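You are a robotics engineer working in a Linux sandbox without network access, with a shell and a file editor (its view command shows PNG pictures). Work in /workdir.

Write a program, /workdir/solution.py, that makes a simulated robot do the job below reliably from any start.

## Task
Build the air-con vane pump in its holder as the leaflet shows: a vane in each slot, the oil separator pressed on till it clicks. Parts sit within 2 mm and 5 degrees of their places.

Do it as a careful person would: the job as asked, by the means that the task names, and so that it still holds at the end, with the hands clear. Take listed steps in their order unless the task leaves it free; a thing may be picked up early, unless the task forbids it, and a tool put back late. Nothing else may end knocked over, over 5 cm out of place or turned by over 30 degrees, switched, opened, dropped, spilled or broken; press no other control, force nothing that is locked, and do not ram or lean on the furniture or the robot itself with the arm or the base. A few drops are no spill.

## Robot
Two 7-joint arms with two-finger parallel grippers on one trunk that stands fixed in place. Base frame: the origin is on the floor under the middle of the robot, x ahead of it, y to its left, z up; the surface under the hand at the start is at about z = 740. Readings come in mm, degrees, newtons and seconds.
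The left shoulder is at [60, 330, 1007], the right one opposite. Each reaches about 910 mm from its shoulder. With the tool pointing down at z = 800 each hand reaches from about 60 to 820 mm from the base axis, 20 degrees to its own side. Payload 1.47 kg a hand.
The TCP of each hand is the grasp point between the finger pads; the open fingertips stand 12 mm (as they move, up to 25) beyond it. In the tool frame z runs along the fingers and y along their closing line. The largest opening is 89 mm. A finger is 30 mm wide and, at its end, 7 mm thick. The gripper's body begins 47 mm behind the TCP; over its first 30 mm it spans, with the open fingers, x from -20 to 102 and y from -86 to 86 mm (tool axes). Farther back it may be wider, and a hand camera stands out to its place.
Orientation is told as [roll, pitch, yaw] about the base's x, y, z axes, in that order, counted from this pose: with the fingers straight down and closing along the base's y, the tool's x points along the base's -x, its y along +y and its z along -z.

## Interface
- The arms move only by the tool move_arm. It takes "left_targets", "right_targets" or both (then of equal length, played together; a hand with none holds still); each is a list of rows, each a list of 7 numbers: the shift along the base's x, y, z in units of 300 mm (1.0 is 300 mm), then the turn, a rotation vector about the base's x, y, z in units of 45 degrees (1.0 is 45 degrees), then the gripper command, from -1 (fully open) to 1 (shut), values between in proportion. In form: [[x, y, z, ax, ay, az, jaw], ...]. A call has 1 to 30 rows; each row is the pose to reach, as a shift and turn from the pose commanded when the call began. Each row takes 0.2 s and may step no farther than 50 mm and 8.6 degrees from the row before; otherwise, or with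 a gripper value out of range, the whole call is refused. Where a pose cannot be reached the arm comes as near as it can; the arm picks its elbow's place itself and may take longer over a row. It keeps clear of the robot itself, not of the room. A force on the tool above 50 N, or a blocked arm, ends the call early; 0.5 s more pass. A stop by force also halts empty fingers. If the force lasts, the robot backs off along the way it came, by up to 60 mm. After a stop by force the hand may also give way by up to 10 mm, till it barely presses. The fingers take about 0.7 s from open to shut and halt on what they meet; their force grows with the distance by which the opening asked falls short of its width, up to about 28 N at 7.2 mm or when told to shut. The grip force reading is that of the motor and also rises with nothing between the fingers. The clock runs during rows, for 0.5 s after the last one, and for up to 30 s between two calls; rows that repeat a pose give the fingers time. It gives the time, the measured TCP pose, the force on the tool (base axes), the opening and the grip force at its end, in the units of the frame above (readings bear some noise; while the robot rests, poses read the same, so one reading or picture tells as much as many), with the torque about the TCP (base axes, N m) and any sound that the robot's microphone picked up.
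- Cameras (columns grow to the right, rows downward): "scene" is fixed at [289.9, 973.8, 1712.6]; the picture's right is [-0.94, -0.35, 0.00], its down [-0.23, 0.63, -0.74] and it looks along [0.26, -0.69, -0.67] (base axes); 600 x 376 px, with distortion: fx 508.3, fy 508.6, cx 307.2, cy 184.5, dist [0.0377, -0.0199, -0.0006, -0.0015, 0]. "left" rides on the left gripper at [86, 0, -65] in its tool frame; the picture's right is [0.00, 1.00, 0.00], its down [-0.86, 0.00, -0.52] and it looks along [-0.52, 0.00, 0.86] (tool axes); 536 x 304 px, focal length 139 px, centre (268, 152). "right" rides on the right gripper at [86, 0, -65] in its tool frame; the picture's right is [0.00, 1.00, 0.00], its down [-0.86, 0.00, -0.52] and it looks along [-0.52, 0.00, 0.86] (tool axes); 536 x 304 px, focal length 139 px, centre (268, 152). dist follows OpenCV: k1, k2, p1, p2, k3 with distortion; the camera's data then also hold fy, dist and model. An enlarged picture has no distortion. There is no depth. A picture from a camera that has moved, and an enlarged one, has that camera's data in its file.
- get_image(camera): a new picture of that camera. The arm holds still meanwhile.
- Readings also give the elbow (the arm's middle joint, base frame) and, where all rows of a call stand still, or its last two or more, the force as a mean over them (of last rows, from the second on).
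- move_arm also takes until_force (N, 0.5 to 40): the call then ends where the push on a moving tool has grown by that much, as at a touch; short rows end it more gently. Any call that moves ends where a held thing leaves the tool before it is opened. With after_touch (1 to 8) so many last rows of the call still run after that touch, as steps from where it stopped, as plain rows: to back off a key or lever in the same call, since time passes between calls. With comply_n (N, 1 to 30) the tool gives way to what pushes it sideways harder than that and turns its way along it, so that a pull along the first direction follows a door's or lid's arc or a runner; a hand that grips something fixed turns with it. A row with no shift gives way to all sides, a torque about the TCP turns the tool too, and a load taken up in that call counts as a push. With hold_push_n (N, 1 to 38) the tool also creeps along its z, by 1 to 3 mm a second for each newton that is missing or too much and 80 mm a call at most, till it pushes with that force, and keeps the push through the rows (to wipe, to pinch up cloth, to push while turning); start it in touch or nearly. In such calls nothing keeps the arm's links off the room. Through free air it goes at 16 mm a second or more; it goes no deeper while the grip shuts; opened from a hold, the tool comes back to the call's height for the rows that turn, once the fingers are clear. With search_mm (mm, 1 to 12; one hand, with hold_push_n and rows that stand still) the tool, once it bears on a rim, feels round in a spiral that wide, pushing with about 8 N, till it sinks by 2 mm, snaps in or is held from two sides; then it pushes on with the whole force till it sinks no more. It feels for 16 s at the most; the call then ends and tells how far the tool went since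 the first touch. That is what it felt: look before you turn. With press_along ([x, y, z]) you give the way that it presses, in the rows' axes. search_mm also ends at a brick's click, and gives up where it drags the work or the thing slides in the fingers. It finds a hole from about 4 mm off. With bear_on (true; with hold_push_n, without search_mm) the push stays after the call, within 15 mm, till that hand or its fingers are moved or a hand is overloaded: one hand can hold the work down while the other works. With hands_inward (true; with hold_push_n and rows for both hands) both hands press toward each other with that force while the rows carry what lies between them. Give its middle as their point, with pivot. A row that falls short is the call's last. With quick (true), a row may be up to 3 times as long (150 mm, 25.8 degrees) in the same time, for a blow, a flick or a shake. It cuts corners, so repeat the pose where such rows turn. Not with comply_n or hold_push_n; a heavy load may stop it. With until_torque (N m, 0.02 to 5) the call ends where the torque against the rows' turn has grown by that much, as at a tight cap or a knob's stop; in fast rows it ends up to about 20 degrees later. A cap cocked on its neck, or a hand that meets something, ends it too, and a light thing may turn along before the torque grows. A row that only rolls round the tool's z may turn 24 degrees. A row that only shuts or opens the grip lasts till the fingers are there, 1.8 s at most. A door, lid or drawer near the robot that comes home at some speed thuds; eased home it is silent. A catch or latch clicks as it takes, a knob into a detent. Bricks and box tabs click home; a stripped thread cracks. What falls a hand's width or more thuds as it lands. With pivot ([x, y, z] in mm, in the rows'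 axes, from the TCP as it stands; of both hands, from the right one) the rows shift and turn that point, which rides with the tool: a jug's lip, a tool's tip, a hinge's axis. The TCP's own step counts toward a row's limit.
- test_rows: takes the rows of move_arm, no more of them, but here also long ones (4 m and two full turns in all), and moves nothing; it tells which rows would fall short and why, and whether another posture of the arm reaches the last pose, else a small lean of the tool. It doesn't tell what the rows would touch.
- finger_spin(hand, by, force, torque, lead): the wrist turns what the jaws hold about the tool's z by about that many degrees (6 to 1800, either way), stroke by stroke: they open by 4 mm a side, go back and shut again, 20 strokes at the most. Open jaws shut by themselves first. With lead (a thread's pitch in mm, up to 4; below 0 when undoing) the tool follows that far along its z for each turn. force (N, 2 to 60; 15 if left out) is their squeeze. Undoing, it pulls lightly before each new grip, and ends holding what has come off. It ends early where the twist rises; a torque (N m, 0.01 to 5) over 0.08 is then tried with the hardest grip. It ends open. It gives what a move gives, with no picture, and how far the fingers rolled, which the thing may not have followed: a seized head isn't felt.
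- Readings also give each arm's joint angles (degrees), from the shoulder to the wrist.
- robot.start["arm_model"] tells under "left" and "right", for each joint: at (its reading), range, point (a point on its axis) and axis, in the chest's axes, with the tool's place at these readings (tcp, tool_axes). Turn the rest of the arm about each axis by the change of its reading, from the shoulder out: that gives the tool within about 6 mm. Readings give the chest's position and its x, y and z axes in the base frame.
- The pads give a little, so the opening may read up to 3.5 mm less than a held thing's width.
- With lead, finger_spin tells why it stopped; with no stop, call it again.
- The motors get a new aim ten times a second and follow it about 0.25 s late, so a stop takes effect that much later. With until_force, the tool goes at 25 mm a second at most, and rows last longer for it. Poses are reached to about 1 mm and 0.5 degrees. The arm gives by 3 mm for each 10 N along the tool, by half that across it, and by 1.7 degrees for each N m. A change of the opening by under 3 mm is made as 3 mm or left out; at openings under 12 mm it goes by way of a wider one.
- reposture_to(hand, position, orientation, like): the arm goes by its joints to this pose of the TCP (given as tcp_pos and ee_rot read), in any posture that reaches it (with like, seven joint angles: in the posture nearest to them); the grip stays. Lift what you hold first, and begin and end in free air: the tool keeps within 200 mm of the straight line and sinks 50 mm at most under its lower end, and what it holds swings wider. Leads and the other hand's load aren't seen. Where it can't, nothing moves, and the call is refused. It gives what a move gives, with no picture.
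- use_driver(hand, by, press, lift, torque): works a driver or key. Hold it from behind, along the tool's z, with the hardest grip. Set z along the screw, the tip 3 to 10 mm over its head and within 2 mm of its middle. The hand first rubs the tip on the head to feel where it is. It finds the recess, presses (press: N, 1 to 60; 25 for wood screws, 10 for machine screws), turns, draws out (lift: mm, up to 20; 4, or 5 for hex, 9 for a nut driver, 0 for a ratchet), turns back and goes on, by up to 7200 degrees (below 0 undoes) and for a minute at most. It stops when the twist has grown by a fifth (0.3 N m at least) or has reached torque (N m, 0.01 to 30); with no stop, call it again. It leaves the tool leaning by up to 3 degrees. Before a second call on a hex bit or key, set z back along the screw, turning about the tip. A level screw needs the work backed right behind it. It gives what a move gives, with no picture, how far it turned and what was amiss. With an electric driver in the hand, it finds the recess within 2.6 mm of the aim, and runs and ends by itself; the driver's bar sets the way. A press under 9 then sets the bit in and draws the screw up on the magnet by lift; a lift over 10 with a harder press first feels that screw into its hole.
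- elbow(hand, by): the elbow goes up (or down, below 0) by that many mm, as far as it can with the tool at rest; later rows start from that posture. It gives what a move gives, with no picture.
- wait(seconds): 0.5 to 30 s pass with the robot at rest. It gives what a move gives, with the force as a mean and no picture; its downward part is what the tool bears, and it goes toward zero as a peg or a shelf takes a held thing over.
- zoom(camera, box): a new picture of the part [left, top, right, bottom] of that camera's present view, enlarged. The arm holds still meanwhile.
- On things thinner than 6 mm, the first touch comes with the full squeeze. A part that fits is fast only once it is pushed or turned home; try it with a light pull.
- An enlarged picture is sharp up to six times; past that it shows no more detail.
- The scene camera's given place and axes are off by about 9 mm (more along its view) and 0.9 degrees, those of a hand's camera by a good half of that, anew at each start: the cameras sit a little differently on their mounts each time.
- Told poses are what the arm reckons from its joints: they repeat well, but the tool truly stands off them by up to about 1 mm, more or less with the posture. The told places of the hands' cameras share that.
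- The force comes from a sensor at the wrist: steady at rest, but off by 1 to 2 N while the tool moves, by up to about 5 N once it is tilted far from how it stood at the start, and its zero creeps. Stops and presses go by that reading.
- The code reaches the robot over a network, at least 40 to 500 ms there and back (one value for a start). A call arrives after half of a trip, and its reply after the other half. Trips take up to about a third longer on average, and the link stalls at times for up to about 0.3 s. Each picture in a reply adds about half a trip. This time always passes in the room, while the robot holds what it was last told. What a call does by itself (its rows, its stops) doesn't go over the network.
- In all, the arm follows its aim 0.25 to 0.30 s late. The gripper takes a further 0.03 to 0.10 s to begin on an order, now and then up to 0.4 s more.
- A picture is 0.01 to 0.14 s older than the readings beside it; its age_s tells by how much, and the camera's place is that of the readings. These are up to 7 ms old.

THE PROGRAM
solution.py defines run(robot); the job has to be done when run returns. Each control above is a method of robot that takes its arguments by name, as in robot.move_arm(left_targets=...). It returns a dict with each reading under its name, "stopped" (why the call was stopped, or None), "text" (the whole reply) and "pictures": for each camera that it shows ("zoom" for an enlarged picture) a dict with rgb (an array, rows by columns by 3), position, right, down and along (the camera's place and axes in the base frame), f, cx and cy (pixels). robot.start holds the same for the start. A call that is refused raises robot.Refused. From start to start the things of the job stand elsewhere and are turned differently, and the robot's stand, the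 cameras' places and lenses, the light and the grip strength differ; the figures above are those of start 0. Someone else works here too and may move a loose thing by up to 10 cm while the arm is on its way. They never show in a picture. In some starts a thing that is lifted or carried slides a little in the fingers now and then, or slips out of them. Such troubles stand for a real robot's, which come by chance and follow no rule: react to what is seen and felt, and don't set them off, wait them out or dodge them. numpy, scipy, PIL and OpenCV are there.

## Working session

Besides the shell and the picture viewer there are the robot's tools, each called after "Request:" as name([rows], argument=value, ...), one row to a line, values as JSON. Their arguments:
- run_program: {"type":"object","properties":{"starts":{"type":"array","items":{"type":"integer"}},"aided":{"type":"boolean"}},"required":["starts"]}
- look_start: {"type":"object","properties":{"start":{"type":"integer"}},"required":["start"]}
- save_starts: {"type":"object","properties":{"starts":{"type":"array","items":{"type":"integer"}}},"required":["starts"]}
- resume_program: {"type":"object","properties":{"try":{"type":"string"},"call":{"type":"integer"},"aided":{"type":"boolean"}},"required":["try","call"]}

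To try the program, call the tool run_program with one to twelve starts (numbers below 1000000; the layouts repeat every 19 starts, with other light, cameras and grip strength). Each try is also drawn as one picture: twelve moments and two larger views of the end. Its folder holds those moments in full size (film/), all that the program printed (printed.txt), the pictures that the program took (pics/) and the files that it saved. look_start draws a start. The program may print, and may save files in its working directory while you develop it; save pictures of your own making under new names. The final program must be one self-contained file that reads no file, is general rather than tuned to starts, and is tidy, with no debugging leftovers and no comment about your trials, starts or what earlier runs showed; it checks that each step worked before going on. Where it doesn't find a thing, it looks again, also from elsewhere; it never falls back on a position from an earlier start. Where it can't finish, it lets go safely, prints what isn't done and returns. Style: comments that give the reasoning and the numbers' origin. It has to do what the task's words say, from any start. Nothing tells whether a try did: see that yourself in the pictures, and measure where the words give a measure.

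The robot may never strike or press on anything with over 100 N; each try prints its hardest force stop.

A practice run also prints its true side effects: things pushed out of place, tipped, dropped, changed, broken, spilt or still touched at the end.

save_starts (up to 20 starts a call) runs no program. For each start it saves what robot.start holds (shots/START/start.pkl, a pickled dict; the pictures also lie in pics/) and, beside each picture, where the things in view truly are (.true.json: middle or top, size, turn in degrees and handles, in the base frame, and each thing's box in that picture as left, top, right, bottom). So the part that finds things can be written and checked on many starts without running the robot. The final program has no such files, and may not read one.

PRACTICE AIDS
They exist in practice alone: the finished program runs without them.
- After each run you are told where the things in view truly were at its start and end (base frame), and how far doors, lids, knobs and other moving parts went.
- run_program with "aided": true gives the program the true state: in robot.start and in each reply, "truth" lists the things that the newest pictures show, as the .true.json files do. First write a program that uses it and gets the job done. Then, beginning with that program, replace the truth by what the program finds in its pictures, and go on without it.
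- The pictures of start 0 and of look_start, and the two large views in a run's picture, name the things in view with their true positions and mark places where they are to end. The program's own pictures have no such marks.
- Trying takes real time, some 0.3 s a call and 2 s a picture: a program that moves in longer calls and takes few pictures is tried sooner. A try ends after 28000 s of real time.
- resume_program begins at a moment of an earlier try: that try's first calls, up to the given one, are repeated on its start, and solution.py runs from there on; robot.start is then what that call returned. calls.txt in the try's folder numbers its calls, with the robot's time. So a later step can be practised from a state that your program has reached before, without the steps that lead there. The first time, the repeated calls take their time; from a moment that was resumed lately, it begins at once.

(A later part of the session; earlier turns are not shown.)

```bash
cd /workdir; cat src/d_find.py src/e_plan.py
```

```text
# ------------------------------------------------------------------------------------------------
# Recognising loose parts
# ------------------------------------------------------------------------------------------------

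# How far from upright each part can lie at rest. The separator can also lie on its side, or on
# its nipple and shoulder.
RESTING_TILTS = {PIN: (90,), CYLINDER: (0,), ROTOR: (0, 90), VANE: (90,), PLATE: (0,), SEPARATOR: (0, 90, 148)}


def tilt_of(frame):
    return angle_between(frame[:3, 2], UP)


def patches(mask, least):
    """The mask's connected patches of at least so many pixels, largest first."""
    labels, count = ndimage.label(cv2.morphologyEx(mask.astype(np.uint8), cv2.MORPH_OPEN, np.ones((2, 2))))
    sizes = np.bincount(labels.ravel(), minlength=count + 1)[1:]
    return [labels == 1 + index for index in np.argsort(-sizes) if sizes[index] >= least]


def board_outline(views, height):
    """Middle, sorted side lengths and heading of the short side of the red board, or None."""
    points = []
    for view in views:
        for patch in patches(view.colours() == RED, 300)[:3]:
            points.append(view.on_level(np.argwhere(patch)[:, ::-1], height)[:, :2])
    if not points:
        return None
    points = np.vstack(points)
    points = points[np.linalg.norm(points - np.median(points, axis=0), axis=1) < 480]
    if not len(points):
        return None
    middle, sides, angle = cv2.minAreaRect(points.astype(np.float32))
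    return np.r_[middle, height], np.sort(sides), wrapped(angle + 90 * (sides[0] > sides[1]), 180)


def off_board(site, point):
    """Level distance of a point from the board's edge (below 0 on the board), and the way out."""
    local = apply(inverse(site), point)[:2]
    beyond = [local[0] - BOARD_X[1], local[1] - BOARD_Y[1], BOARD_X[0] - local[0], BOARD_Y[0] - local[1]]
    side = int(np.argmax(beyond))
    return beyond[side], site[:3, :3] @ heading(90 * side)


def ground(site, point):
    return site[2, 3] + (BOARD_Z if off_board(site, point)[0] < 0 else TABLE_Z)


def laid_down(shape, axes, point, height):
    """Pose of a shape with these axes whose middle is over the point and which rests at that height."""
    place = point - axes @ shape.middle
    return pose([place[0], place[1], height - (shape.points @ axes[2]).min()], axes)


def resting_poses(site, shape, view, pixel):
    """The ways in which the shape could lie where the view shows something at this pixel."""
    spot = view.on_level(pixel, site[2, 3] + BOARD_Z + 15)
    beyond, way_out = off_board(site, spot)
    levels = [site[2, 3] + level for level, possible in ((BOARD_Z, beyond < 20), (TABLE_Z, beyond > -20)) if possible]
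    options = []
    for tilt in RESTING_TILTS[shape]:
        for yaw in range(0, 360, 15) if tilt else [0]:
            options += [(rot([0, 0, yaw]) @ rot([tilt, 0, 0]), level) for level in levels]
        radius = shape.solids[0].radius if not tilt else 0
        if radius >= 20 and -20 < beyond < radius + 20:
            # Half on the board: its step lies between one and two radii from the low rim.
            lean = np.degrees(np.arcsin((BOARD_Z - TABLE_Z) / (1.35 * radius)))
            options.append((rot(lean * np.cross(UP, way_out)), site[2, 3] + TABLE_Z))
    frames = []
    for axes, level in options:
        frame = laid_down(shape, axes, spot, level)
        # Mostly the top faces stand out: the bright sides mirror the board.
        seen_at = (apply(frame, shape.middle)[2] + apply(frame, shape.points)[:, 2].max()) / 2
        frames.append(laid_down(shape, axes, view.on_level(pixel, seen_at), level))
    return frames


def fit_loose(views, part, others, site):
    """Fits the part from its rough pose; gives the share of its edges that are confirmed."""
    shape = part.shape
    part.pose = best_turn(views, shape, part.pose, others)
    part.pose, share = refine(views, [part], [4, 4, 2, 5, 5, 5], others, reaches=(10, 7, 5, 3, 2))
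    if tilt_of(part.pose) < 3.5 and abs(part.pose[2, 3] - ground(site, part.middle())) < 4:
        # Nothing can lean that little on a flat top.
        part.pose = nudged(part.pose, np.r_[0, 0, 0, swing(part.pose[:3, 2], UP)], shape.middle)
        part.pose[2, 3] = ground(site, part.middle())
        sigma = [2, 2, 0.5, 0, 0, 3]
    else:
        sigma = [2, 2, 1, 2, 2, 2]
    part.pose = best_turn(views, shape, part.pose, others)
    part.pose, share = refine(views, [part], sigma, others)
    return share


def recognise(view, pixel, shapes, others, site):
    """Which of the shapes lies at this pixel: (merit, thing), or None. The merit is the confirmed
    share of its edges, lessened as far as the colours disagree with its outline."""
    colours = view.colours()
    free = ~view.outline([*others, gripper(view.tool, view.gap)])
    best = None
    for shape in shapes:
        own = colours == (BRASS if shape is SEPARATOR else GREY)
        frames = resting_poses(site, shape, view, pixel)
        for _, frame in scan([view], shape, frames, 0.4 * shape.size + 6, others, step=2.0)[:2]:
            thing = Thing("", shape, frame)
            share = fit_loose([view], thing, others, site)
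            covered = view.outline([thing]) & free
            if covered.sum() < 0.4 * view.outline([thing]).sum() + 1:
                continue
            around = ndimage.binary_dilation(covered, iterations=12) & ~ndimage.binary_dilation(covered, iterations=3)
            spill = (own & around & free).sum() / max((around & free).sum(), 1)
            merit = share * min(own[covered].mean() / 0.35, 1) * (1 - spill)
            if best is None or merit > best[0]:
                best = merit, thing
    return best


# ------------------------------------------------------------------------------------------------
# Choosing a hand and a grasp
# ------------------------------------------------------------------------------------------------

# Width between the pads, and the stretch of the part's height that stays free in its place: the
# top of a pin or vane, the cylinder's wall (it is wider than the jaws), the rotor's stub, the
# plate's hub and the separator's body.
GRIPS = {PIN: (6, 37, 53), CYLINDER: (22, 13, 36), ROTOR: (14, 78, 93), VANE: (4, 24, 35.5),
         PLATE: (32, 13.7, 26), SEPARATOR: (40, 4, 25)}
PAD_HALF_WIDTH, PAD_LENGTH = 15.0, 36.0
HOVER = 55.0


class Plan:
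    """A hand, its pose in the part's frame, the width that it holds, the part's goal, and how far
    above the goal the part is let go."""

    def __init__(self, arm, grasp, width, goal, early):
        self.arm, self.grasp, self.width, self.goal, self.early = arm, grasp, width, goal, early


def opening(width):
    """The opening with which the fingers pass a part of that width."""
    return min(width + (14 if width < 25 else 18), WIDEST)


def holds(shape):
    """Ways to lay the pads on the part, cheapest first: (cost, tilt, place of the fingertips).
    The tool may tilt about the closing line, which lengthens the arm's reach."""
    _, low, high = GRIPS[shape]
    across = np.linspace(-7, 7, 8) if shape is VANE else [0.0]
    face = np.array([(x, z) for x in across for z in np.linspace(low, high, 16)])
    found = []
    for tilt in (0, 8, 16, 24, 32, 40, 48, 56) if shape is not CYLINDER else (0, 8, 16):
        sine, cosine = np.sin(np.radians(tilt)), np.cos(np.radians(tilt))
        for aside in np.arange(-15, 12.1, 1.5) if shape is not CYLINDER else [0.0]:
            tip = np.array([aside, low + PAD_HALF_WIDTH * sine])
            sideways, back = (face - tip) @ [cosine, -sine], (face - tip) @ [sine, cosine]
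            inside = np.minimum(PAD_HALF_WIDTH - np.abs(sideways), 4 * np.minimum(back + 0.5, PAD_LENGTH - back))
            contact = np.clip(inside / 5, 0, 1).mean()
            if contact > 0.45:
                cost = tilt + 30 * (1 - contact) + 0.2 * abs(sideways.mean())
                found += [(cost, sign * tilt, sign * tip[0], tip[1]) for sign in ((1, -1) if tilt else (1,))]
    return sorted(found)


def grasps(shape, tilt, aside, height):
    """All round the part: the tool's pose in the part's frame, and the width it will hold."""
    width, axes = GRIPS[shape][0], rot([0, tilt, 0]) @ FINGERS_DOWN
    for angle in range(0, 360, 180 if shape is VANE else 15):
        tips = [np.array([aside, 0, height])]
        if shape is CYLINDER:
            # The inner pad lies in the oval bore as a chord, with both of its edges on the wall.
            radii, along, out = np.array([25.6, 30.3]), heading(angle)[:2], heading(angle + 90)[:2]
            chord = radii ** 2 * out / length(radii * out) * np.sqrt(1 - (PAD_HALF_WIDTH * length(along / radii)) ** 2)
            width = 46 - chord @ out
            tips = [np.array([side * chord @ along, side * (46 - width / 2), height]) for side in (1, -1)]
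        for tip in tips:
            yield spun(angle) @ pose(tip - axes[:, 2] * fingertip(width), axes), width


def way_up(frame):
    """The direction in which a part is approached and lifted."""
    return frame[:3, 2] if tilt_of(frame) < 30 else UP


class Planner:
    """Plans for one part. Tilt, poor contact, a stretched arm, much turning and close neighbours
    all cost. `level` is the height of travel."""

    def __init__(self, arms, part, things, level):
        self.arms, self.part, self.level = arms, part, level
        self.others = [thing for thing in things if thing is not part]
        self.strains, self.rooms = {}, {}

    def strain(self, arm, tool, frame):
        """The cost of reaching this pose and the travel height over it, and the wrist's turn there."""
        key = arm.side, np.round(tool, 2).tobytes()
        if key not in self.strains:
            lowest = min(apply(frame, self.part.shape.points)[:, 2].min(), tool[2, 3] - 30)
            spare = min(arm.spare_reach(raised(tool, height)) for height in (0, max(self.level - lowest, HOVER)))
            turn = arm.wrist_turn(tool)
            cost = 0.6 * max(30 - spare, 0) + 0.02 * max(150 - spare, 0) + 0.3 * max(abs(turn - 170) - 140, 0)
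            self.strains[key] = (cost if spare > 8 and 10 < turn < WRIST_TURN - 5 else np.inf), turn
        return self.strains[key]

    def room(self, arm, tool, width):
        key = arm.side, np.round(tool, 2).tobytes()
        if key not in self.rooms:
            near = self.others + [gripper(one.tool, WIDEST) for one in self.arms if one is not arm and one.parked]
            self.rooms[key] = min(clearance(gripper(tool, gap), near, 10) for gap in (width, opening(width)))
        return self.rooms[key]

    def put_costs(self, arm, grasp, goals, turn):
        for goal in goals:
            cost, put_turn = self.strain(arm, goal @ grasp, goal)
            if cost < np.inf:
                yield cost + 0.03 * abs(put_turn - turn), goal

    def release(self, arm, grasp, width, goal):
        """(cost, how early to let go). A vane slides the last of its way alone, as the fingers
        can't follow it past the rotor's stub."""
        options = [(np.inf, 0)]
        for early in np.arange(14, 27, 2) if self.part.shape is VANE else [0]:
            room = self.room(arm, raised(goal @ grasp, early), width)
            if room > 1.2:
                options.append((0.7 * early + 2 * max(4 - room, 0), early))
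        return min(options)

    def for_held(self, arm, width, goals):
        """The cheapest plan for the part as it is in the fingers now, or None."""
        grasp, best, least = inverse(arm.grasp), None, np.inf
        for cost, goal in self.put_costs(arm, grasp, goals, arm.wrist_turn(arm.tool)):
            if cost < least:
                extra, early = self.release(arm, grasp, width, goal)
                if cost + extra < least:
                    best, least = Plan(arm, grasp, width, goal, early), cost + extra
        return best

    def for_lying(self, goals, refused=()):
        """The cheapest plan that takes the part to one of the goals, or None."""
        part, best, least = self.part, None, np.inf
        for hold_cost, *hold in holds(part.shape):
            if hold_cost > least:
                break
            options = []
            for (grasp, width), arm in itertools.product(list(grasps(part.shape, *hold)), self.arms):
                pick = part.pose @ grasp
                pick_cost, turn = self.strain(arm, pick, part.pose)
                if pick_cost == np.inf or any(arm is other and angle_between(pick[:3, 0], tool[:3, 0]) < 25
                                              and angle_between(pick[:3, 2], tool[:3, 2]) < 6 for other, tool in refused):
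                    continue
                pick_cost += hold_cost + 3 * arm.parked + 0.01 * abs(turn - arm.wrist_turn(arm.tool))
                options += [(pick_cost + cost, arm, grasp, width, goal) for cost, goal in self.put_costs(arm, grasp, goals, turn)]
            for cost, arm, grasp, width, goal in sorted(options, key=lambda option: option[0]):
                if cost >= least:
                    break
                room = self.room(arm, part.pose @ grasp, width)
                if room > 1.0:
                    extra, early = self.release(arm, grasp, width, goal)
                    if cost + extra + 2 * (10 - room) < least:
                        best, least = Plan(arm, grasp, width, goal, early), cost + extra + 2 * (10 - room)
        return best

    def for_pressing(self, top):
        """(hand, pose) in which the shut fingertips lie on this point, or None. Where the tool has
        to tilt, its lowest edge goes 1.5 mm past the point, so that it can't slip off. The nearer
        shoulder presses harder."""
        options = []
        for arm, yaw, tilt in itertools.product(self.arms, range(0, 360, 15), (0, 8, -8, 16, -16)):
            axes = tool_axes(yaw) @ rot([0, tilt, 0])
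            tool = pose(top - axes @ [-np.sign(tilt) * (PAD_HALF_WIDTH - 1.5), 0, fingertip(0)], axes)
            cost, turn = self.strain(arm, tool, self.part.pose)
            cost += abs(tilt) + 0.03 * abs(turn - arm.wrist_turn(arm.tool)) + 3 * arm.parked + 0.2 * length(top - arm.shoulder)
            options.append((cost, arm, tool))
        for cost, arm, tool in sorted(options, key=lambda option: option[0]):
            if cost < np.inf and clearance(gripper(raised(tool, 3), 0), self.others) > 1.5:
                return arm, tool
        return None
```

```bash
cd /workdir; cat src/f_bench.py
```

```text
# ------------------------------------------------------------------------------------------------
# The bench: what lies where, and how the hands get about
# ------------------------------------------------------------------------------------------------

TABLE_HEIGHT = 740.0


def note(*words):
    pass


class Lost(Trouble):
    """The part isn't where it was thought to be."""


class Bench:
    def __init__(self, robot):
        self.robot = robot
        self.left, self.right = self.arms = [Arm(robot, "left"), Arm(robot, "right")]
        self.site = None
        self.head = Thing("front head", HEAD)
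        self.pins = [Thing(f"dowel pin {k + 1}", PIN) for k in range(2)]
        self.cylinder, self.rotor = Thing("cylinder", CYLINDER), Thing("rotor", ROTOR)
        self.vanes = [Thing(f"vane {k + 1}", VANE) for k in range(5)]
        self.plate, self.separator = Thing("rear plate", PLATE), Thing("oil separator", SEPARATOR)
        self.parts = [*self.pins, self.cylinder, self.rotor, *self.vanes, self.plate, self.separator]
        self.fitted, self.holders, self.fixtures, self.room = [], {}, [], []

    def things(self):
        """All that may hide an edge."""
        return [thing for thing in (self.head, *self.parts, *self.fixtures) if thing.pose is not None]

    def obstacles(self):
        return self.things() + self.room

    # Getting about

    def level(self):
        """Height of travel: over the rotor, wherever it may stand on the board, and over the pump."""
        tops = [thing.points()[:, 2].max() for thing in self.fitted]
        return max([TABLE_HEIGHT + BOARD_Z - TABLE_Z + 94, *tops]) + 14

    def headroom(self, arm, tool):
        points = gripper(tool, min(arm.gap, 60)).points()
        if arm.held:
            points = np.vstack([points, apply(tool @ arm.grasp, arm.held.shape.points)])
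        return points[:, 2].min() - self.level()

    def travel(self, arm, goal):
        """Up, across and down."""
        def clear(tool):
            return raised(tool, max(-self.headroom(arm, tool), 0))

        def upright(start, end):
            count = int(abs(end[2, 3] - start[2, 3]) / 25 + 0.96)
            return [raised(start, (end[2, 3] - start[2, 3]) * (k + 1) / count) for k in range(count)]

        start, end = clear(arm.aim), clear(goal)
        across = [clear(tool) for tool in arm.sweep(start, end)]
        arm.parked = False
        if not arm.play(upright(arm.aim, start) + across + upright(end, goal)):
            raise Trouble(f"the {arm.side} arm didn't get there: {arm.stopped or 'it fell short'}")

    def park(self, arm):
        """Beside the work. The right hand stays low and well forward, which keeps its elbow over
        the shoulder and so off the curtain."""
        if not arm.parked:
            arm.raise_elbow()
            if arm is self.left:
                self.travel(arm, pose([400, 560, 1000], tool_axes(120)))
            else:
                self.travel(arm, pose([450, self.site[1, 3] - 330, 960], tool_axes(-60)))
            arm.parked = True

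    def other(self, arm):
        return self.left if arm is self.right else self.right

    def engage(self, arm):
        self.park(self.other(arm))
        arm.raise_elbow()

    def viewpoint(self, arm, point, distance, line=-UP, turn=None, lean=0):
        """(cost, tool pose) from which the camera sees the point from that distance, as nearly
        along that line and with the wrist's turn and the tool's outward lean as near as may be."""
        turn = arm.wrist_turn(arm.tool) if turn is None else turn
        tipping = np.cross(heading(bearing(point - arm.shoulder)), UP)
        options = []
        for yaw, leaning in itertools.product(range(0, 360, 15), (-18, 0, 18, 32)):
            axes = tool_axes(yaw, leaning * tipping)
            # From 45 degrees off the tool's axis on, the fingers are in the way.
            for sight, farther in itertools.product((0, 14, 28), (0, 35, 70)):
                ray = axes @ rot([0, -sight, 0])[:, 2]
                tool = pose(point - (distance + farther) * ray - axes @ arm.mount[:3, 3], axes)
                if arm.reaches(tool, 15):
                    options.append((angle_between(ray, line) + 0.3 * abs(leaning - lean) + 0.4 * farther
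                                    + 0.12 * abs(arm.wrist_turn(tool) - turn), tool))
        for cost, tool in sorted(options, key=lambda option: option[0]):
            if self.headroom(arm, tool) >= 0 and clearance(gripper(tool, WIDEST), self.room) > 20:
                return cost, tool
        return np.inf, None

    def go_to_see(self, point, distance, arm=None, **wishes):
        """Brings the camera of that arm, or of the better placed one, to see the point."""
        choices = [(*self.viewpoint(one, point, distance, **wishes), one) for one in ([arm] if arm else self.arms)]
        _, tool, arm = min(choices, key=lambda choice: choice[0] + 0.1 * length(point - choice[2].shoulder))
        if tool is None:
            raise Trouble("no camera gets there")
        self.engage(arm)
        self.travel(arm, tool)
        arm.open_to(WIDEST)
        return arm

    # Finding things

    def find_board(self):
        height = TABLE_HEIGHT + BOARD_Z - TABLE_Z
        found = board_outline([View(self.robot.start["pictures"][arm.side], arm) for arm in self.arms], height)
        spots = [np.array([600.0, y, height]) for y in (0, 300, -150)]
        for _ in range(5):
            spot = spots[0] if found is None else found[0]
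            spots = spots[1:] + spots[:1]
            self.site = pose(spot - [np.mean(BOARD_X), 0, BOARD_Z])
            arm = self.go_to_see(spot, 350, self.left, turn=200, lean=32, line=unit([0.15, 0, -1]))
            view = arm.look(box=[60, 25, 476, 261])
            found = board_outline([view], height)
            if found and np.abs(found[1] - [np.ptp(BOARD_X), np.ptp(BOARD_Y)]).max() < 45:
                self.site = pose(found[0], rot([0, 0, found[2]])) @ pose([-np.mean(BOARD_X), 0, -BOARD_Z])
                self.room = [Thing("leaflet", LEAFLET, self.site)]
                return
        raise Trouble("the red board isn't to be seen")

    def calibrate(self, arm):
        """Measures the camera's true place on the tool, with the bare head as the mark: the head
        has to come out at one place, however the tool is turned and tilted."""
        views, centres = [], []
        turns = (40, 130, 220, 310, 175)
        if arm.wrist_turn(arm.tool) > 175:
            turns = (310, 220, 130, 40, 175)
        for turn, distance, lean in zip(turns, (170, 230, 170, 200, 170), (0, -18, 32, 0, 18)):
            self.go_to_see(self.head.pose[:3, 3], distance, arm, turn=turn, lean=lean)
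            view = arm.look(self.head.points(), 16)
            seen = Thing("", HEAD, scan([view], HEAD, [self.head.pose], 27)[0][1])
            seen.pose = refine([view], [seen], [5, 5, 12, 0, 0, 0], reaches=(14, 10, 6, 4, 3, 2))[0]
            seen.pose = best_turn([view], HEAD, seen.pose)
            seen.pose, share = refine([view], [seen], [2, 2, 4, 1, 1, 3])
            note("calib", arm.side, seen.pose[:3, 3], share)
            if share < 0.5:
                continue
            views.append(view)
            centres.append(apply(inverse(view.camera()), seen.pose[:3, 3]))
            # Linear first: tool @ (camera's place + centre as seen) = head, for each view.
            rows = [np.c_[one.tool[:3, :3], -np.eye(3)] for one in views] + [np.diag([0.05] * 3 + [0, 0, 0.4])]
            values = [-apply(one.tool @ NOMINAL_MOUNT, centre) for one, centre in zip(views, centres)]
            values.append([0, 0, 0, 0, 0, 0.4 * (TABLE_HEIGHT - TABLE_Z)])
            solution = np.linalg.lstsq(np.vstack(rows), np.concatenate(values), rcond=None)[0]
            arm.mount = shifted(NOMINAL_MOUNT, solution[:3])
            self.head.pose = pose(solution[3:], rot([0, 0, wrapped(bearing(seen.pose[:3, 0]), 180)]))
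        if len(views) < 4:
            raise Trouble("the front head isn't to be seen in its holder")
        mount, head = arm.mount, self.head.pose
        terms = [(view, visible_edges(view, self.head),
                  lambda x, tool=view.tool: inverse(tool @ nudged(mount, x[:6])) @ nudged(head, x[6:12]))
                 for view in views]
        # The outer edges of the open fingers, 7 mm beyond the pads, show where their middle is.
        fingers = np.vstack([segment([15, y, -4], [15, y, 8], 0.05) for y in (-51.4, 51.4)])
        terms.append((arm.look(apply(arm.tool, fingers[:, :3]), 8), fingers,
                      lambda x: inverse(nudged(mount, x[:6])) @ np.diag([1, 1 + x[12] / 51.4, 1, 1])))
        x, share = fit_edges(terms, [4, 4, 4, 1, 1, 1, 3, 3, 0.5, 0, 0, 2, 1], (10, 8, 6, 4, 3, 3, 2, 2))
        arm.mount, self.head.pose = nudged(mount, x[:6]), nudged(head, x[6:12])
        tint = np.vstack([tints(view.rgb)[view.colours() == RED] for view in views])
        arm.cast = np.median(tint, axis=0) - COLOURS[RED]
        note("mount", arm.side, arm.mount[:3, 3] - NOMINAL_MOUNT[:3, 3], rot_vector(arm.mount @ inverse(NOMINAL_MOUNT)),
             self.head.pose[:3, 3], bearing(self.head.pose[:3, 0]), share, arm.cast, x[12])

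    def lay_out(self):
        """Holders, pins and vanes belong to the board; each is looked at before it is taken."""
        self.site = self.head.pose.copy()
        self.room = [Thing(name, shape, self.site) for name, shape in
                     (("leaflet", LEAFLET), ("board", BOARD), ("table", TABLE))]
        for parts, shape, spots, turn in ((self.pins, CUP, PIN_CUPS, 0), (self.vanes, BLOCK, VANE_BLOCKS, 90)):
            for part, spot in zip(parts, spots):
                part.pose = self.site @ pose([*spot, BOARD_Z]) @ spun(turn)
                self.holders[part] = Thing("holder", shape, part.pose)
        self.fixtures = [*self.holders.values(), Thing("stand", STAND, self.site @ pose([*SPARE_STAND, BOARD_Z]))]

    def spot_parts(self, arm):
        """Looks for the missing parts from where the camera is: each patch that is neither board
        nor table nor a known thing is enlarged and compared with their models."""
        wide = arm.look(box=[90, 10, 446, 212])
        colours = wide.colours()
        ground_points = wide.on_level(np.indices(colours.shape)[::-1].transpose(1, 2, 0), TABLE_HEIGHT)
        strange = (colours <= BRASS) & (self.room[-1].distance(ground_points - 5 * UP) < 0)
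        strange &= np.linalg.norm(ground_points - wide.camera()[:3, 3], axis=2) < 1.7 * (wide.camera()[2, 3] - TABLE_HEIGHT)
        tried = np.zeros(strange.shape, bool)
        for _ in range(8):
            missing = [part for part in self.parts if part.pose is None]
            known = wide.outline([*self.things(), self.room[0], gripper(wide.tool, wide.gap)])
            found = patches(strange & ~ndimage.binary_dilation(known, iterations=3) & ~tried, 30)
            if not missing or not found:
                return
            tried |= found[0]
            points = wide.on_level(np.argwhere(found[0])[:, ::-1], TABLE_HEIGHT + 40)
            view = arm.look(points, 30)
            best = recognise(view, view.project(points.mean(axis=0)), {part.shape for part in missing},
                             self.things(), self.site)
            note("patch", points.mean(axis=0), found[0].sum(), best and (best[0], best[1].middle(), tilt_of(best[1].pose),
                 [part.name for part in missing if part.shape is best[1].shape]))
            if best and best[0] > 0.45:
                next(part for part in missing if part.shape is best[1].shape).pose = best[1].pose

    def search(self, first=None):
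        """Looks from one place after another till every part is known."""
        spots = [(70, -150), (70, 150), (-120, 170), (-120, -170), (140, 0), (120, 300), (100, -330), (-250, 0),
                 (-120, 380), (-120, -380), (0, 0)]
        spots = [apply(self.site, [*spot, BOARD_Z]) for spot in spots]
        for spot in ([] if first is None else [first]) + spots:
            if all(part.pose is not None for part in self.parts):
                return
            try:
                self.spot_parts(self.go_to_see(spot, 300, turn=190, lean=18))
            except Trouble as trouble:
                note("search", trouble)

    def measure(self, part, views):
        """Brings the part's pose up to date from close views."""
        others, holder = self.things(), self.holders.get(part)
        if holder:
            holder.pose, share = refine(views, [holder], [1.5, 1.5, 0.3, 0, 0, 0.5], others, reaches=(9, 6, 4, 3, 2))
            part.pose = holder.pose
            # The part stands on the board, with half a millimetre of play in its holder.
            part.pose, share = refine(views, [part], [0.6, 0.6, 0.3, 1.5, 1.5, 1.5], others)
        else:
            others.remove(part)
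            part.pose = scan(views, part.shape, [part.pose], 9, others)[0][1]
            share = fit_loose(views, part, others, self.site)
        note("measure", part.name, part.pose[:3, 3], rot_vector(part.pose), share)
        if share < 0.42:
            raise Lost(f"the {part.name} isn't where it was")

    def see_pump(self, view):
        """Brings the pump's pose up to date: the head can turn and shift a little in its holder,
        and each posture of an arm has an error of its own."""
        built = [self.head, *self.fitted]
        turning = [thing for thing in self.fitted if thing.shape in (ROTOR, VANE)]
        frame, share = refine([view], built, [1, 1, 0.2, 0, 0, 0.7], self.things(), reaches=(9, 6, 4, 3, 2, 1.5))
        note("pump", difference(frame, self.head.pose), share)
        if share < 0.3:
            return False
        move_all(built, frame)
        if turning and self.plate not in self.fitted:
            frame, share = refine([view], turning, [0.15, 0.15, 0, 0, 0, 1], self.things())
            note("rotor", difference(frame, self.rotor.pose), share)
            move_all(turning, frame)
        return True

    def side_view(self, holder):
        """A picture of a held part from the other hand's camera, as nearly along the closing line
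        as may be. The pump in it ties the picture to the holding arm's frame."""
        arm, part = self.other(holder), holder.held
        point, hand = part.middle(), gripper(holder.tool, holder.gap)
        tipping = np.cross(heading(bearing(point - arm.shoulder)), UP)
        options = []
        for side, yaw, lean in itertools.product(range(60, 151, 15), range(0, 360, 15), (0, 18, 32)):
            away, axes = heading(arm.sign * side), tool_axes(yaw, lean * tipping)
            tool = pose(point + 260 * away + 150 * UP - axes @ arm.mount[:3, 3], axes)
            x, y, z = apply(inverse(tool @ arm.mount), point)
            if arm.reaches(tool, 15) and abs(x) < 1.2 * z and -0.8 * z < y < 0.1 * z:
                cost = 90 * abs(away @ holder.tool[:3, 0]) + 0.2 * lean + 0.05 * abs(arm.wrist_turn(tool) - arm.wrist_turn(arm.tool))
                options.append((cost, tool))
        for _, tool in sorted(options, key=lambda option: option[0]):
            if self.headroom(arm, tool) >= 0 and all(clearance(gripper(step, WIDEST), [hand, self.room[0]], 50) > 45
                                                     for step in arm.sweep(arm.aim, tool)):
                break
        else:
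            raise Trouble("the other camera can't get beside the part")
        self.travel(arm, tool)
        view = arm.look(np.vstack([part.points(), self.head.points()]), 10)
        self.park(arm)
        seen = [Thing(thing.name, thing.shape, thing.pose) for thing in (self.head, *self.fitted)]
        frame = refine([view], seen, [1.5, 1.5, 0.5, 0, 0, 0.5], [part, hand], reaches=(9, 6, 4, 3, 2, 1.5))[0]
        view.tool = self.head.pose @ inverse(frame) @ view.tool
        note("side", difference(frame, self.head.pose))
        return view
```

```bash
cd /workdir; cat src/g_job.py; cat dev/dbg.py dev/build.sh dev/show.py dev/off.py dev/crop.py
```

```text
# ------------------------------------------------------------------------------------------------
# The job
# ------------------------------------------------------------------------------------------------

# Heights of the parts' undersides over the head's top, and how far above that each first engages.
PLACES = {PIN: (-9, 9), CYLINDER: (0, 45), ROTOR: (-40, 40), VANE: (0, 36), PLATE: (36, 18), SEPARATOR: (48, 14)}
# How far above its place a part may still be when it is let go. The press fits grip before they
# are home: a pin from 6.6 mm on, the separator from 8 mm at the most.
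SHORT = {PIN: 8.0, CYLINDER: 2.5, ROTOR: 2.5, VANE: 1.5, PLATE: 2.0, SEPARATOR: 10.0}
# Where a part that meets a rim is tried next: shifts along the tool's x and y, and a turn.
PECKS = [(0, 0, 0), (1.3, 0, 0), (-1.3, 0, 0), (0, 1, 0), (0, -1, 0), (0, 0, 2.5), (0, 0, -2.5)]


class Job(Bench):
    def place_of(self, part):
        frame = self.head.pose @ pose([0, 0, PLACES[part.shape][0]])
        if part.shape is PIN:
            return frame @ pose([*PIN_HOLES[self.pins.index(part)], 0])
        if part.shape is ROTOR:
            # One slot points along the bore's long axis, as in the leaflet.
            return frame @ spun(-90)
        if part.shape is VANE:
            # Against the slot's inner end a vane is 17 mm from the axis; the bore leaves it 1.4 mm or more.
            return self.rotor.pose @ spun(SLOT_ANGLES[self.vanes.index(part)]) @ pose([17.8, 0, 40])
        return frame

    def goals(self, part):
        """The poses in which the part counts as in its place."""
        period = 180 if part.shape is VANE else part.shape.period or 15
        return [self.place_of(part) @ spun(angle) for angle in range(0, 360, period)]

    def in_pump(self, part):
        """Whether the part stands in line with its place, engaged."""
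        offset = apply(inverse(self.place_of(part)), part.pose[:3, 3])
        return length(offset[:2]) < 4 and -4 < offset[2] < PLACES[part.shape][1] and tilt_of(part.pose) < 10

    def planner(self, part):
        return Planner(self.arms, part, self.obstacles(), self.level())

    # Taking

    def fetch(self, part):
        if part not in self.holders:
            arm = self.go_to_see(part.middle(), 190)
            self.measure(part, [arm.look(part.points(), 14)])
        plan = self.planner(part).for_lying(self.goals(part))
        if plan is None:
            raise Trouble(f"no hand can take the {part.name} as it lies")
        note("plan", part.name, plan.arm.side, plan.grasp[:3, 3], 180 - tilt_of(plan.grasp), plan.early)
        self.take(part, plan)

    def take(self, part, plan):
        arm = plan.arm
        self.engage(arm)
        arm.open_to(WIDEST)
        tool = part.pose @ plan.grasp
        for height in np.arange(HOVER, 140, 15):
            hover = shifted(tool, height * way_up(part.pose))
            if clearance(gripper(hover, WIDEST), self.obstacles()) > 8:
                break
        self.travel(arm, hover)
        before = part.pose
        self.measure(part, [arm.look(part.points(), 10)])
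        part.pose = turned_like(part.shape, part.pose, before)
        change = difference(part.pose, before)
        if length(change[:3]) > 5 or length(change[3:]) > 6:
            raise Trouble(f"the {part.name} has moved")
        tool = part.pose @ plan.grasp
        arm.open_to(opening(plan.width))
        arm.straight(shifted(tool, 25 * way_up(part.pose)))
        if not arm.straight(tool, step=5, until_force=5):
            raise Trouble(f"the fingers met something on their way to the {part.name}")
        arm.settle(tool)
        arm.open_to(0)
        arm.rest()
        note("gripped", part.name, arm.gap, plan.width, arm.force)
        # The pads give, so the opening reads up to 3.5 mm under the width.
        if not max(plan.width - 3.6, 2) < arm.gap < plan.width + 3:
            arm.open_to(opening(plan.width))
            raise Trouble(f"the fingers didn't shut on the {part.name}")
        arm.held, arm.grasp, arm.width = part, inverse(plan.grasp), arm.gap
        self.holders.pop(part, None)
        arm.straight(shifted(arm.aim, 20 * way_up(part.pose)), step=5)
        note("lifted", arm.gap, arm.force, arm.torque)

    # Carrying

    def check_grip(self, arm):
        if arm.gap < arm.width - 2.5:
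            part, arm.held = arm.held, None
            raise Lost(f"the {part.name} has slipped out of the fingers")

    def check_hold(self, arm, doubt):
        """Measures the part in the fingers. It can slide along the pads and pivot between them."""
        self.check_grip(arm)
        part = arm.held
        view = arm.look(part.points(), 12)
        shape, expected, axes = part.shape, part.pose, arm.tool[:3, :3]
        others = [thing for thing in self.things() if thing is not part]
        pivot = apply(inverse(arm.grasp), [0, 0, fingertip(arm.gap) - 8])
        turn = 2 * bool(shape.period)

        def fit_anew(views):
            frames = [nudged(expected, np.r_[0, 0, 0, pitch * axes[:, 1]], pivot) for pitch in range(-30, 31, 3)]
            fits = [refine(views, [Thing("", shape, frame)], [4, 0.3, 4, 0.5, 6, turn], others, axes=axes)
                    for _, frame in scan(views, shape, frames, 12, others, "all", plane=axes.T[::2])[:3]]
            return max(fits, key=lambda fit: fit[1])

        part.pose, share = refine([view], [part], [0.8, 0.3, 0.25, 0.5, 0.5, turn], others, axes=axes)
        note("in hand", (difference(part.pose, expected).reshape(2, 3) @ axes).ravel(), share, arm.gap, arm.force)
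        if shape in (PIN, VANE):
            # The hand's camera lies in the plane in which these slide. It shows whether both ends
            # are still in place; where they have gone takes a view from the side.
            edges = visible_edges(view, part, others)
            edges = edges[np.abs(edges[:, 3:] @ part.pose[:3, :3].T @ axes[:, 1]) > 0.7]
            ends = [confirmed(view, part.pose, edges[(edges[:, 2] > shape.middle[2]) == top]) for top in (False, True)]
            note("ends", np.array(ends))
            if doubt or min(ends) < 0.25 or length(difference(part.pose, expected)[:3]) > 1.3:
                part.pose, share = fit_anew([view, self.side_view(arm)])
                note("slid", (difference(part.pose, expected).reshape(2, 3) @ axes).ravel(), share)
        else:
            moved, moved_share = fit_anew([view])
            note("free", (difference(moved, expected).reshape(2, 3) @ axes).ravel(), moved_share)
            if moved_share > share + 0.06:
                part.pose, share = moved, moved_share
                note("slid")
        arm.grasp = inverse(arm.tool) @ part.pose

    def plan_held(self, arm, goals):
        plan = self.planner(arm.held).for_held(arm, arm.width, goals)
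        if plan is None:
            raise Trouble(f"the {arm.held.name} can't be put in as it is held")
        return plan

    def put(self, arm, doubt):
        part = arm.held
        shape, entry = part.shape, PLACES[part.shape][1]
        plan = self.plan_held(arm, self.goals(part))
        hover = raised(plan.goal, entry + 14) @ plan.grasp
        # Beside the pump, the part shows against the board and doesn't hide the pump.
        shifts = ([-75, 0, 0], [-40, 90, 0], [-40, -90, 0], [0, 105, 0], [0, -105, 0], [0, 0, 0])
        asides = [shifted(hover, hover[:3, :3] @ shift * [1, 1, 0] + 15 * UP) for shift in shifts]
        self.travel(arm, max(asides, key=arm.reaches))
        self.check_hold(arm, doubt)
        if shape in (CYLINDER, PLATE):
            self.see_pump(arm.look(self.head.points(), 25))
        plan = self.plan_held(arm, self.goals(part))
        self.travel(arm, raised(plan.goal, entry + 14) @ plan.grasp)
        if shape not in (CYLINDER, PLATE):
            self.see_pump(arm.look(self.head.points(), 14))
        goal = turned_like(shape, self.place_of(part), plan.goal)
        across = (goal @ plan.grasp)[:3, 1]
        for along, aside, turn in PECKS if doubt else PECKS[:1]:
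            self.check_grip(arm)
            tool = nudged(goal, np.r_[along * np.cross(across, -UP) + aside * across, turn * UP]) @ plan.grasp
            arm.settle(raised(tool, entry + 3))
            arm.feel(tool[2, 3] + (plan.early or -3), 6 + max(-arm.force[2], 0))
            short = arm.tool[2, 3] - tool[2, 3] - plan.early
            note("down", difference(arm.tool, tool), arm.force, arm.torque, "short", short)
            self.check_grip(arm)
            if short < SHORT[shape]:
                break
            arm.straight(raised(tool, entry + 4), step=8)
        else:
            raise Trouble(f"the {part.name} doesn't go in")
        if shape is VANE:
            self.seat_vane(arm, -self.place_of(part)[:3, 0])
        self.let_go(arm)
        part.pose = raised(goal, short if shape in (PIN, SEPARATOR) else 0)

    def seat_vane(self, arm, inward):
        """Slides the vane to the inner end of its slot. That it stops there shows that it is in."""
        before = arm.force
        for _ in range(3):
            arm.straight(shifted(arm.aim, 1.2 * inward))
            note("inward", (arm.force - before) @ inward)
            if (before - arm.force) @ inward > 1.3:
                return
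        raise Trouble(f"the {arm.held.name} isn't in its slot")

    def let_go(self, arm):
        arm.open_to(opening(arm.width))
        arm.held = None
        arm.straight(raised(arm.aim, HOVER), step=12)
        arm.open_to(WIDEST)

    # In the pump

    def inspect(self, arm, part):
        """Looks at a part in the pump, from where the hand is. Gives its height over its place."""
        shape, lean = part.shape, 2.0 if part.shape is PIN else 0.3
        view = arm.look(np.vstack([part.points(), self.head.points()]), 6)
        self.see_pump(view)
        goal = turned_like(shape, self.place_of(part), part.pose)
        others = [thing for thing in self.things() if thing is not part]
        heights = [raised(goal, height) for height in np.arange(0, PLACES[shape][1] + 1, 1.5)]
        part.pose = scan([view], shape, heights, 0, others, "all")[0][1]
        part.pose, share = refine([view], [part], [0.7 if shape is VANE else 0.2, 0.2, 1, lean, lean, 2 * bool(shape.period)],
                                  others, axes=goal[:3, :3])
        note("inspect", part.name, difference(part.pose, goal), share)
        if share < 0.45:
            raise Lost(f"the {part.name} isn't in its place")
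        return part.pose[2, 3] - goal[2, 3]

    def press_home(self, part):
        """Presses on the part's top with the shut fingertips: in the grip it would slide."""
        shape, top = part.shape, [0, 0, part.shape.solids[-1].top if part.shape is not VANE else 35.5]
        place = apply(self.place_of(part), top)
        found = self.planner(part).for_pressing(place)
        if found is None:
            raise Trouble(f"no hand gets on top of the {part.name}")
        arm, tool = found
        self.engage(arm)
        self.travel(arm, raised(tool, 40))
        height = self.inspect(arm, part)
        tool = shifted(tool, (apply(part.pose, top) - place) * [1, 1, 0])
        arm.open_to(0)
        arm.settle(raised(tool, height + 5))
        if arm.feel(tool[2, 3] - 2, 3):
            raise Lost(f"the {part.name} isn't under the fingertips")
        heights, clicks = [arm.tool[2, 3] - tool[2, 3]], arm.clicks
        note("touch", difference(arm.tool, tool))

        def home():
            heights.append(arm.tool[2, 3] - tool[2, 3])
            if shape is SEPARATOR:
                return arm.clicks > clicks
            return heights[-1] < 1.2 and heights[-2] - heights[-1] < 0.4

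        pressed = arm.press(tool, home)
        note("pressed", np.array(heights), arm.clicks - clicks)
        arm.straight(raised(tool, 40))
        arm.open_to(WIDEST)
        if not pressed:
            raise Trouble(f"the {part.name} doesn't go home")
        part.pose = turned_like(shape, self.place_of(part), part.pose)
        return arm

    def check_seat(self, part):
        arm = next(arm for arm in self.arms if not arm.parked)
        if part.shape in (PIN, SEPARATOR):
            arm = self.press_home(part)
        height = self.inspect(arm, part)
        if height > (6 if part.shape is VANE else 2.5):
            raise Trouble(f"the {part.name} stands proud")
        if part.shape in (PIN, VANE):
            part.pose = turned_like(part.shape, self.place_of(part), part.pose)
        self.fitted.append(part)

    # The order of work

    def fit(self, part):
        """Takes step after step, each chosen from what was last seen and felt, till the part sits."""
        setbacks, last_place, doubt = 0, None, False
        while part not in self.fitted:
            holder = next((arm for arm in self.arms if arm.held), None)
            try:
                if holder:
                    doubt, again = True, doubt
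                    self.put(holder, again)
                elif part.pose is None:
                    self.search(last_place)
                    if part.pose is None:
                        raise Trouble(f"the {part.name} isn't to be seen")
                elif self.in_pump(part):
                    self.check_seat(part)
                else:
                    doubt = False
                    self.fetch(part)
            except Trouble as trouble:
                note("TROUBLE", trouble)
                setbacks += 1
                if setbacks > 3:
                    raise
                if isinstance(trouble, Lost):
                    self.holders.pop(part, None)
                    last_place, part.pose = part.middle(), None

    def build(self):
        self.right.raise_elbow()
        self.find_board()
        self.head.pose = self.site
        for arm in self.arms:
            self.calibrate(arm)
        self.lay_out()
        self.search()
        for part in self.parts:
            self.fit(part)
        for arm in self.arms:
            self.park(arm)


def run(robot):
    Job(robot).build()


# ======== debug hooks (never in the final program) ========
import pickle as _pk, time as _tm, sys as _sys, os as _os
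np.set_printoptions(precision=2, suppress=True, linewidth=220)
_LOG = []
_F = open('log.txt', 'w')
_T = [0.0, 0]
def _fmt(w):
    if isinstance(w, (float, np.floating)): return f'{w:.2f}'
    if isinstance(w, tuple): return '(' + ' '.join(_fmt(x) for x in w) + ')'
    return str(w).replace('\n', ' | ')
def note(*words):
    print(f'[{_T[0]:.0f}s c{_T[1]} v{len(_LOG) - 1}]', *[_fmt(w) for w in words], file=_F, flush=True)
_vi = View.__init__
def _vinit(s, picture, arm):
    _vi(s, picture, arm); s.idx = len(_LOG)
    _LOG.append(dict(pic=picture, side=arm.side, tool=arm.tool, gap=arm.gap, mount=arm.mount, cast=arm.cast, fits=[], call=_T[1]))
View.__init__ = _vinit
_rf = refine
_NAMES = {v: k for k, v in list(globals().items()) if isinstance(v, Shape)}
def refine(views, things, sigma, others=(), **k):
    before = [(_NAMES.get(t.shape), t.pose) for t in things]
    fr, sh = _rf(views, things, sigma, others, **k)
    for v in views:
        _LOG[v.idx]['tool2'] = v.tool
        _LOG[v.idx]['fits'].append(dict(before=before, after=fr, share=sh, others=[(_NAMES.get(t.shape), t.pose) for t in others if t not in things and t.shape in _NAMES]))
    return fr, sh
class _Rob:
    def __init__(s, r): s.r = r; s.start = r.start; s.Refused = r.Refused
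    def __getattr__(s, n):
        f = getattr(s.r, n)
        def call(**k):
            rep = f(**k); _T[1] += 1; _T[0] = rep.get('time', _T[0])
            if 'right_elbow' in rep: _ELB.append(rep['right_elbow'][1])
            if n != 'zoom':
                extra = [l for l in rep['text'].split('\n') if not l.startswith(('left_', 'right_', 'time', 'chest', 'stops so far')) and 'changed by as much' not in l and 'joints allow' not in l and n != 'elbow']
                if ''.join(extra).strip(): note('   #', n, ' '.join(extra)[:260])
            if 'truth' in rep and n == 'zoom': _TRUTH.append((len(_LOG), rep['truth']))
            return rep
        return call
_ELB = []; _TRUTH = []
_run = run
def run(robot):
    t0 = _tm.process_time()
    try:
        _run(_Rob(robot))
    except Exception:
        import traceback; note(traceback.format_exc()); print(traceback.format_exc()[-500:])
    finally:
        note('end; cpu', _tm.process_time() - t0, 'elbow min y', min(_ELB))
        _pk.dump(_LOG, open('log.pkl', 'wb')); _pk.dump(_TRUTH, open('truth.pkl', 'wb'))
#!/bin/sh
# dev/build.sh [extra files...]: concatenates the sources into solution.py
cd /workdir && cat src/*.py "$@" > solution.py && python3 -m py_compile solution.py
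"""show.py run_dir v1 v2 ... : overlays of the last fit(s) of those views -> dev/a.png"""
exec(open('/workdir/dev/off.py').read())
d=glob.glob(f'/workdir/runs/{sys.argv[1]}*')[0]
L=pickle.load(open(d+'/log.pkl','rb'))
ids=[];raw=False;cols=4;k=1
for a in sys.argv[2:]:
    if a=='raw': raw=True
    elif a[0]=='c': cols=int(a[1:])
    elif a[0]=='k': k=int(a[1:])
    elif '-' in a: ids+=range(int(a.split('-')[0]),int(a.split('-')[1])+1)
    else: ids.append(int(a))
ims=[]
for i in ids:
    if i>=len(L): break
    e=L[i];v=mkview(e);im=cv2.resize(v.rgb,None,fx=k,fy=k,interpolation=cv2.INTER_CUBIC)
    if not raw:
        last={}
        for f in e['fits']:
            n=f['before'][0][0]
            if n not in last or len(e['fits'])<8 or f['share']>last[n]['share']: last[n]=f
        if len(e['fits'])>=8: last={0:max(last.values(),key=lambda f:f['share'])}
        for f,c in zip(last.values(),[(0,255,0),(0,200,255),(255,255,0),(255,0,255)]):
            mv=f['after']@inverse(f['before'][0][1])
            ts=[Thing('',globals()[n],mv@p) for n,p in f['before']];os_=[Thing('',globals()[n],p) for n,p in f['others']]
            for t in ts:
                ed=visible_edges(v,t,[*ts,*os_])
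                for p in v.project(apply(t.pose,ed[:,:3])):
                    cv2.circle(im,tuple(np.round((p+.5)*k*16-8).astype(int)),10,c,-1,cv2.LINE_AA,4)
    cv2.putText(im,str(i),(4,16),0,.55,(255,255,0),2);ims.append(im)
mont(ims,'/workdir/dev/a.png',cols,min(1,1700/(536*k*cols)))
"""offline helpers"""
import glob,json,pickle,sys,numpy as np,cv2
sys.path.insert(0,'/workdir/dev')
from mont import mont
np.set_printoptions(precision=2,suppress=True,linewidth=200)
src=''.join(open(f).read() for f in sorted(glob.glob('/workdir/src/*.py')))
open('/tmp/sol.py','w').write(src)
exec(compile(src,'/tmp/sol.py','exec'))
class FA: pass
def mkview(e,mount=None):
    a=FA();a.gap=e['gap'];a.tool=e['tool'] if 'tool' in e else pose(e['p'],e['R']);a.mount=mount if mount is not None else e.get('mount',NOMINAL_MOUNT);a.side=e['side']
    return View(e['pic'],a)
def truth(start):
    T={}
    for f in glob.glob(f'/workdir/shots/{start%19}/pics/*.true.json'):
        for t in json.load(open(f))['things']: T[t['name']]=t
    return T
HEADS={1:(697,90),4:(697,90)}
def head_of(start):
    T=truth(start)
    if 'compressor front head' in T: return np.array(T['compressor front head']['centre'][:2])
    return np.array(HEADS[start%19],float)
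def draw(view,things,k=2,others=(),img=None):
    im=cv2.resize(view.rgb if img is None else img,None,fx=k,fy=k,interpolation=cv2.INTER_CUBIC)
    for t in things:
        e=visible_edges(view,t,[o for o in [*things,*others] if o is not t])
        for p in view.project(apply(t.pose,e[:,:3])):
            cv2.circle(im,tuple(np.round((p+.5)*k*16-8).astype(int)),12,(0,255,0),-1,cv2.LINE_AA,4)
    return im
"""crop.py run gamma k  v:x0,y0,x1,y1 ... -> dev/a.png (brightened crops; suffix o = overlay)"""
exec(open('/workdir/dev/off.py').read())
d=glob.glob(f'/workdir/runs/{sys.argv[1]}*')[0];L=pickle.load(open(d+'/log.pkl','rb'))
g=float(sys.argv[2]);k=int(sys.argv[3]);ims=[]
for a in sys.argv[4:]:
    i,b=a.split(':');ov=b.endswith('o');x0,y0,x1,y1=map(int,b.rstrip('o').split(','))
    e=L[int(i)];v=mkview(e)
    im=cv2.resize((255*(v.rgb/255.)**g).astype(np.uint8),None,fx=k,fy=k,interpolation=cv2.INTER_CUBIC)
    if ov:
        last={f['before'][0][0]:f for f in e['fits']}
        for f,c in zip(last.values(),[(0,255,0),(0,200,255),(255,255,0),(255,0,255)]):
            mv=f['after']@inverse(f['before'][0][1])
            ts=[Thing('',globals()[n],mv@p) for n,p in f['before']];os_=[Thing('',globals()[n],p) for n,p in f['others']]
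            for t in ts:
                for p in v.project(apply(t.pose,visible_edges(v,t,[*ts,*os_])[:,:3])):
                    cv2.circle(im,tuple(np.round((p+.5)*k*16-8).astype(int)),14,c,-1,cv2.LINE_AA,4)
    im=im[y0*k:y1*k,x0*k:x1*k].copy();cv2.putText(im,i,(4,16),0,.55,(255,255,0),2);ims.append(im)
W=1700;rows=[];row=[]
for im in ims:
    if sum(x.shape[1] for x in row)+im.shape[1]>W and row: rows.append(row);row=[]
    row.append(im)
rows.append(row)
out=np.zeros((sum(max(x.shape[0] for x in r) for r in rows),max(sum(x.shape[1] for x in r) for r in rows),3),np.uint8);y=0
for r in rows:
    x=0
    for im in r: out[y:y+im.shape[0],x:x+im.shape[1]]=im;x+=im.shape[1]
    y+=max(x.shape[0] for x in r)
cv2.imwrite('/workdir/dev/a.png',out[...,::-1])
```

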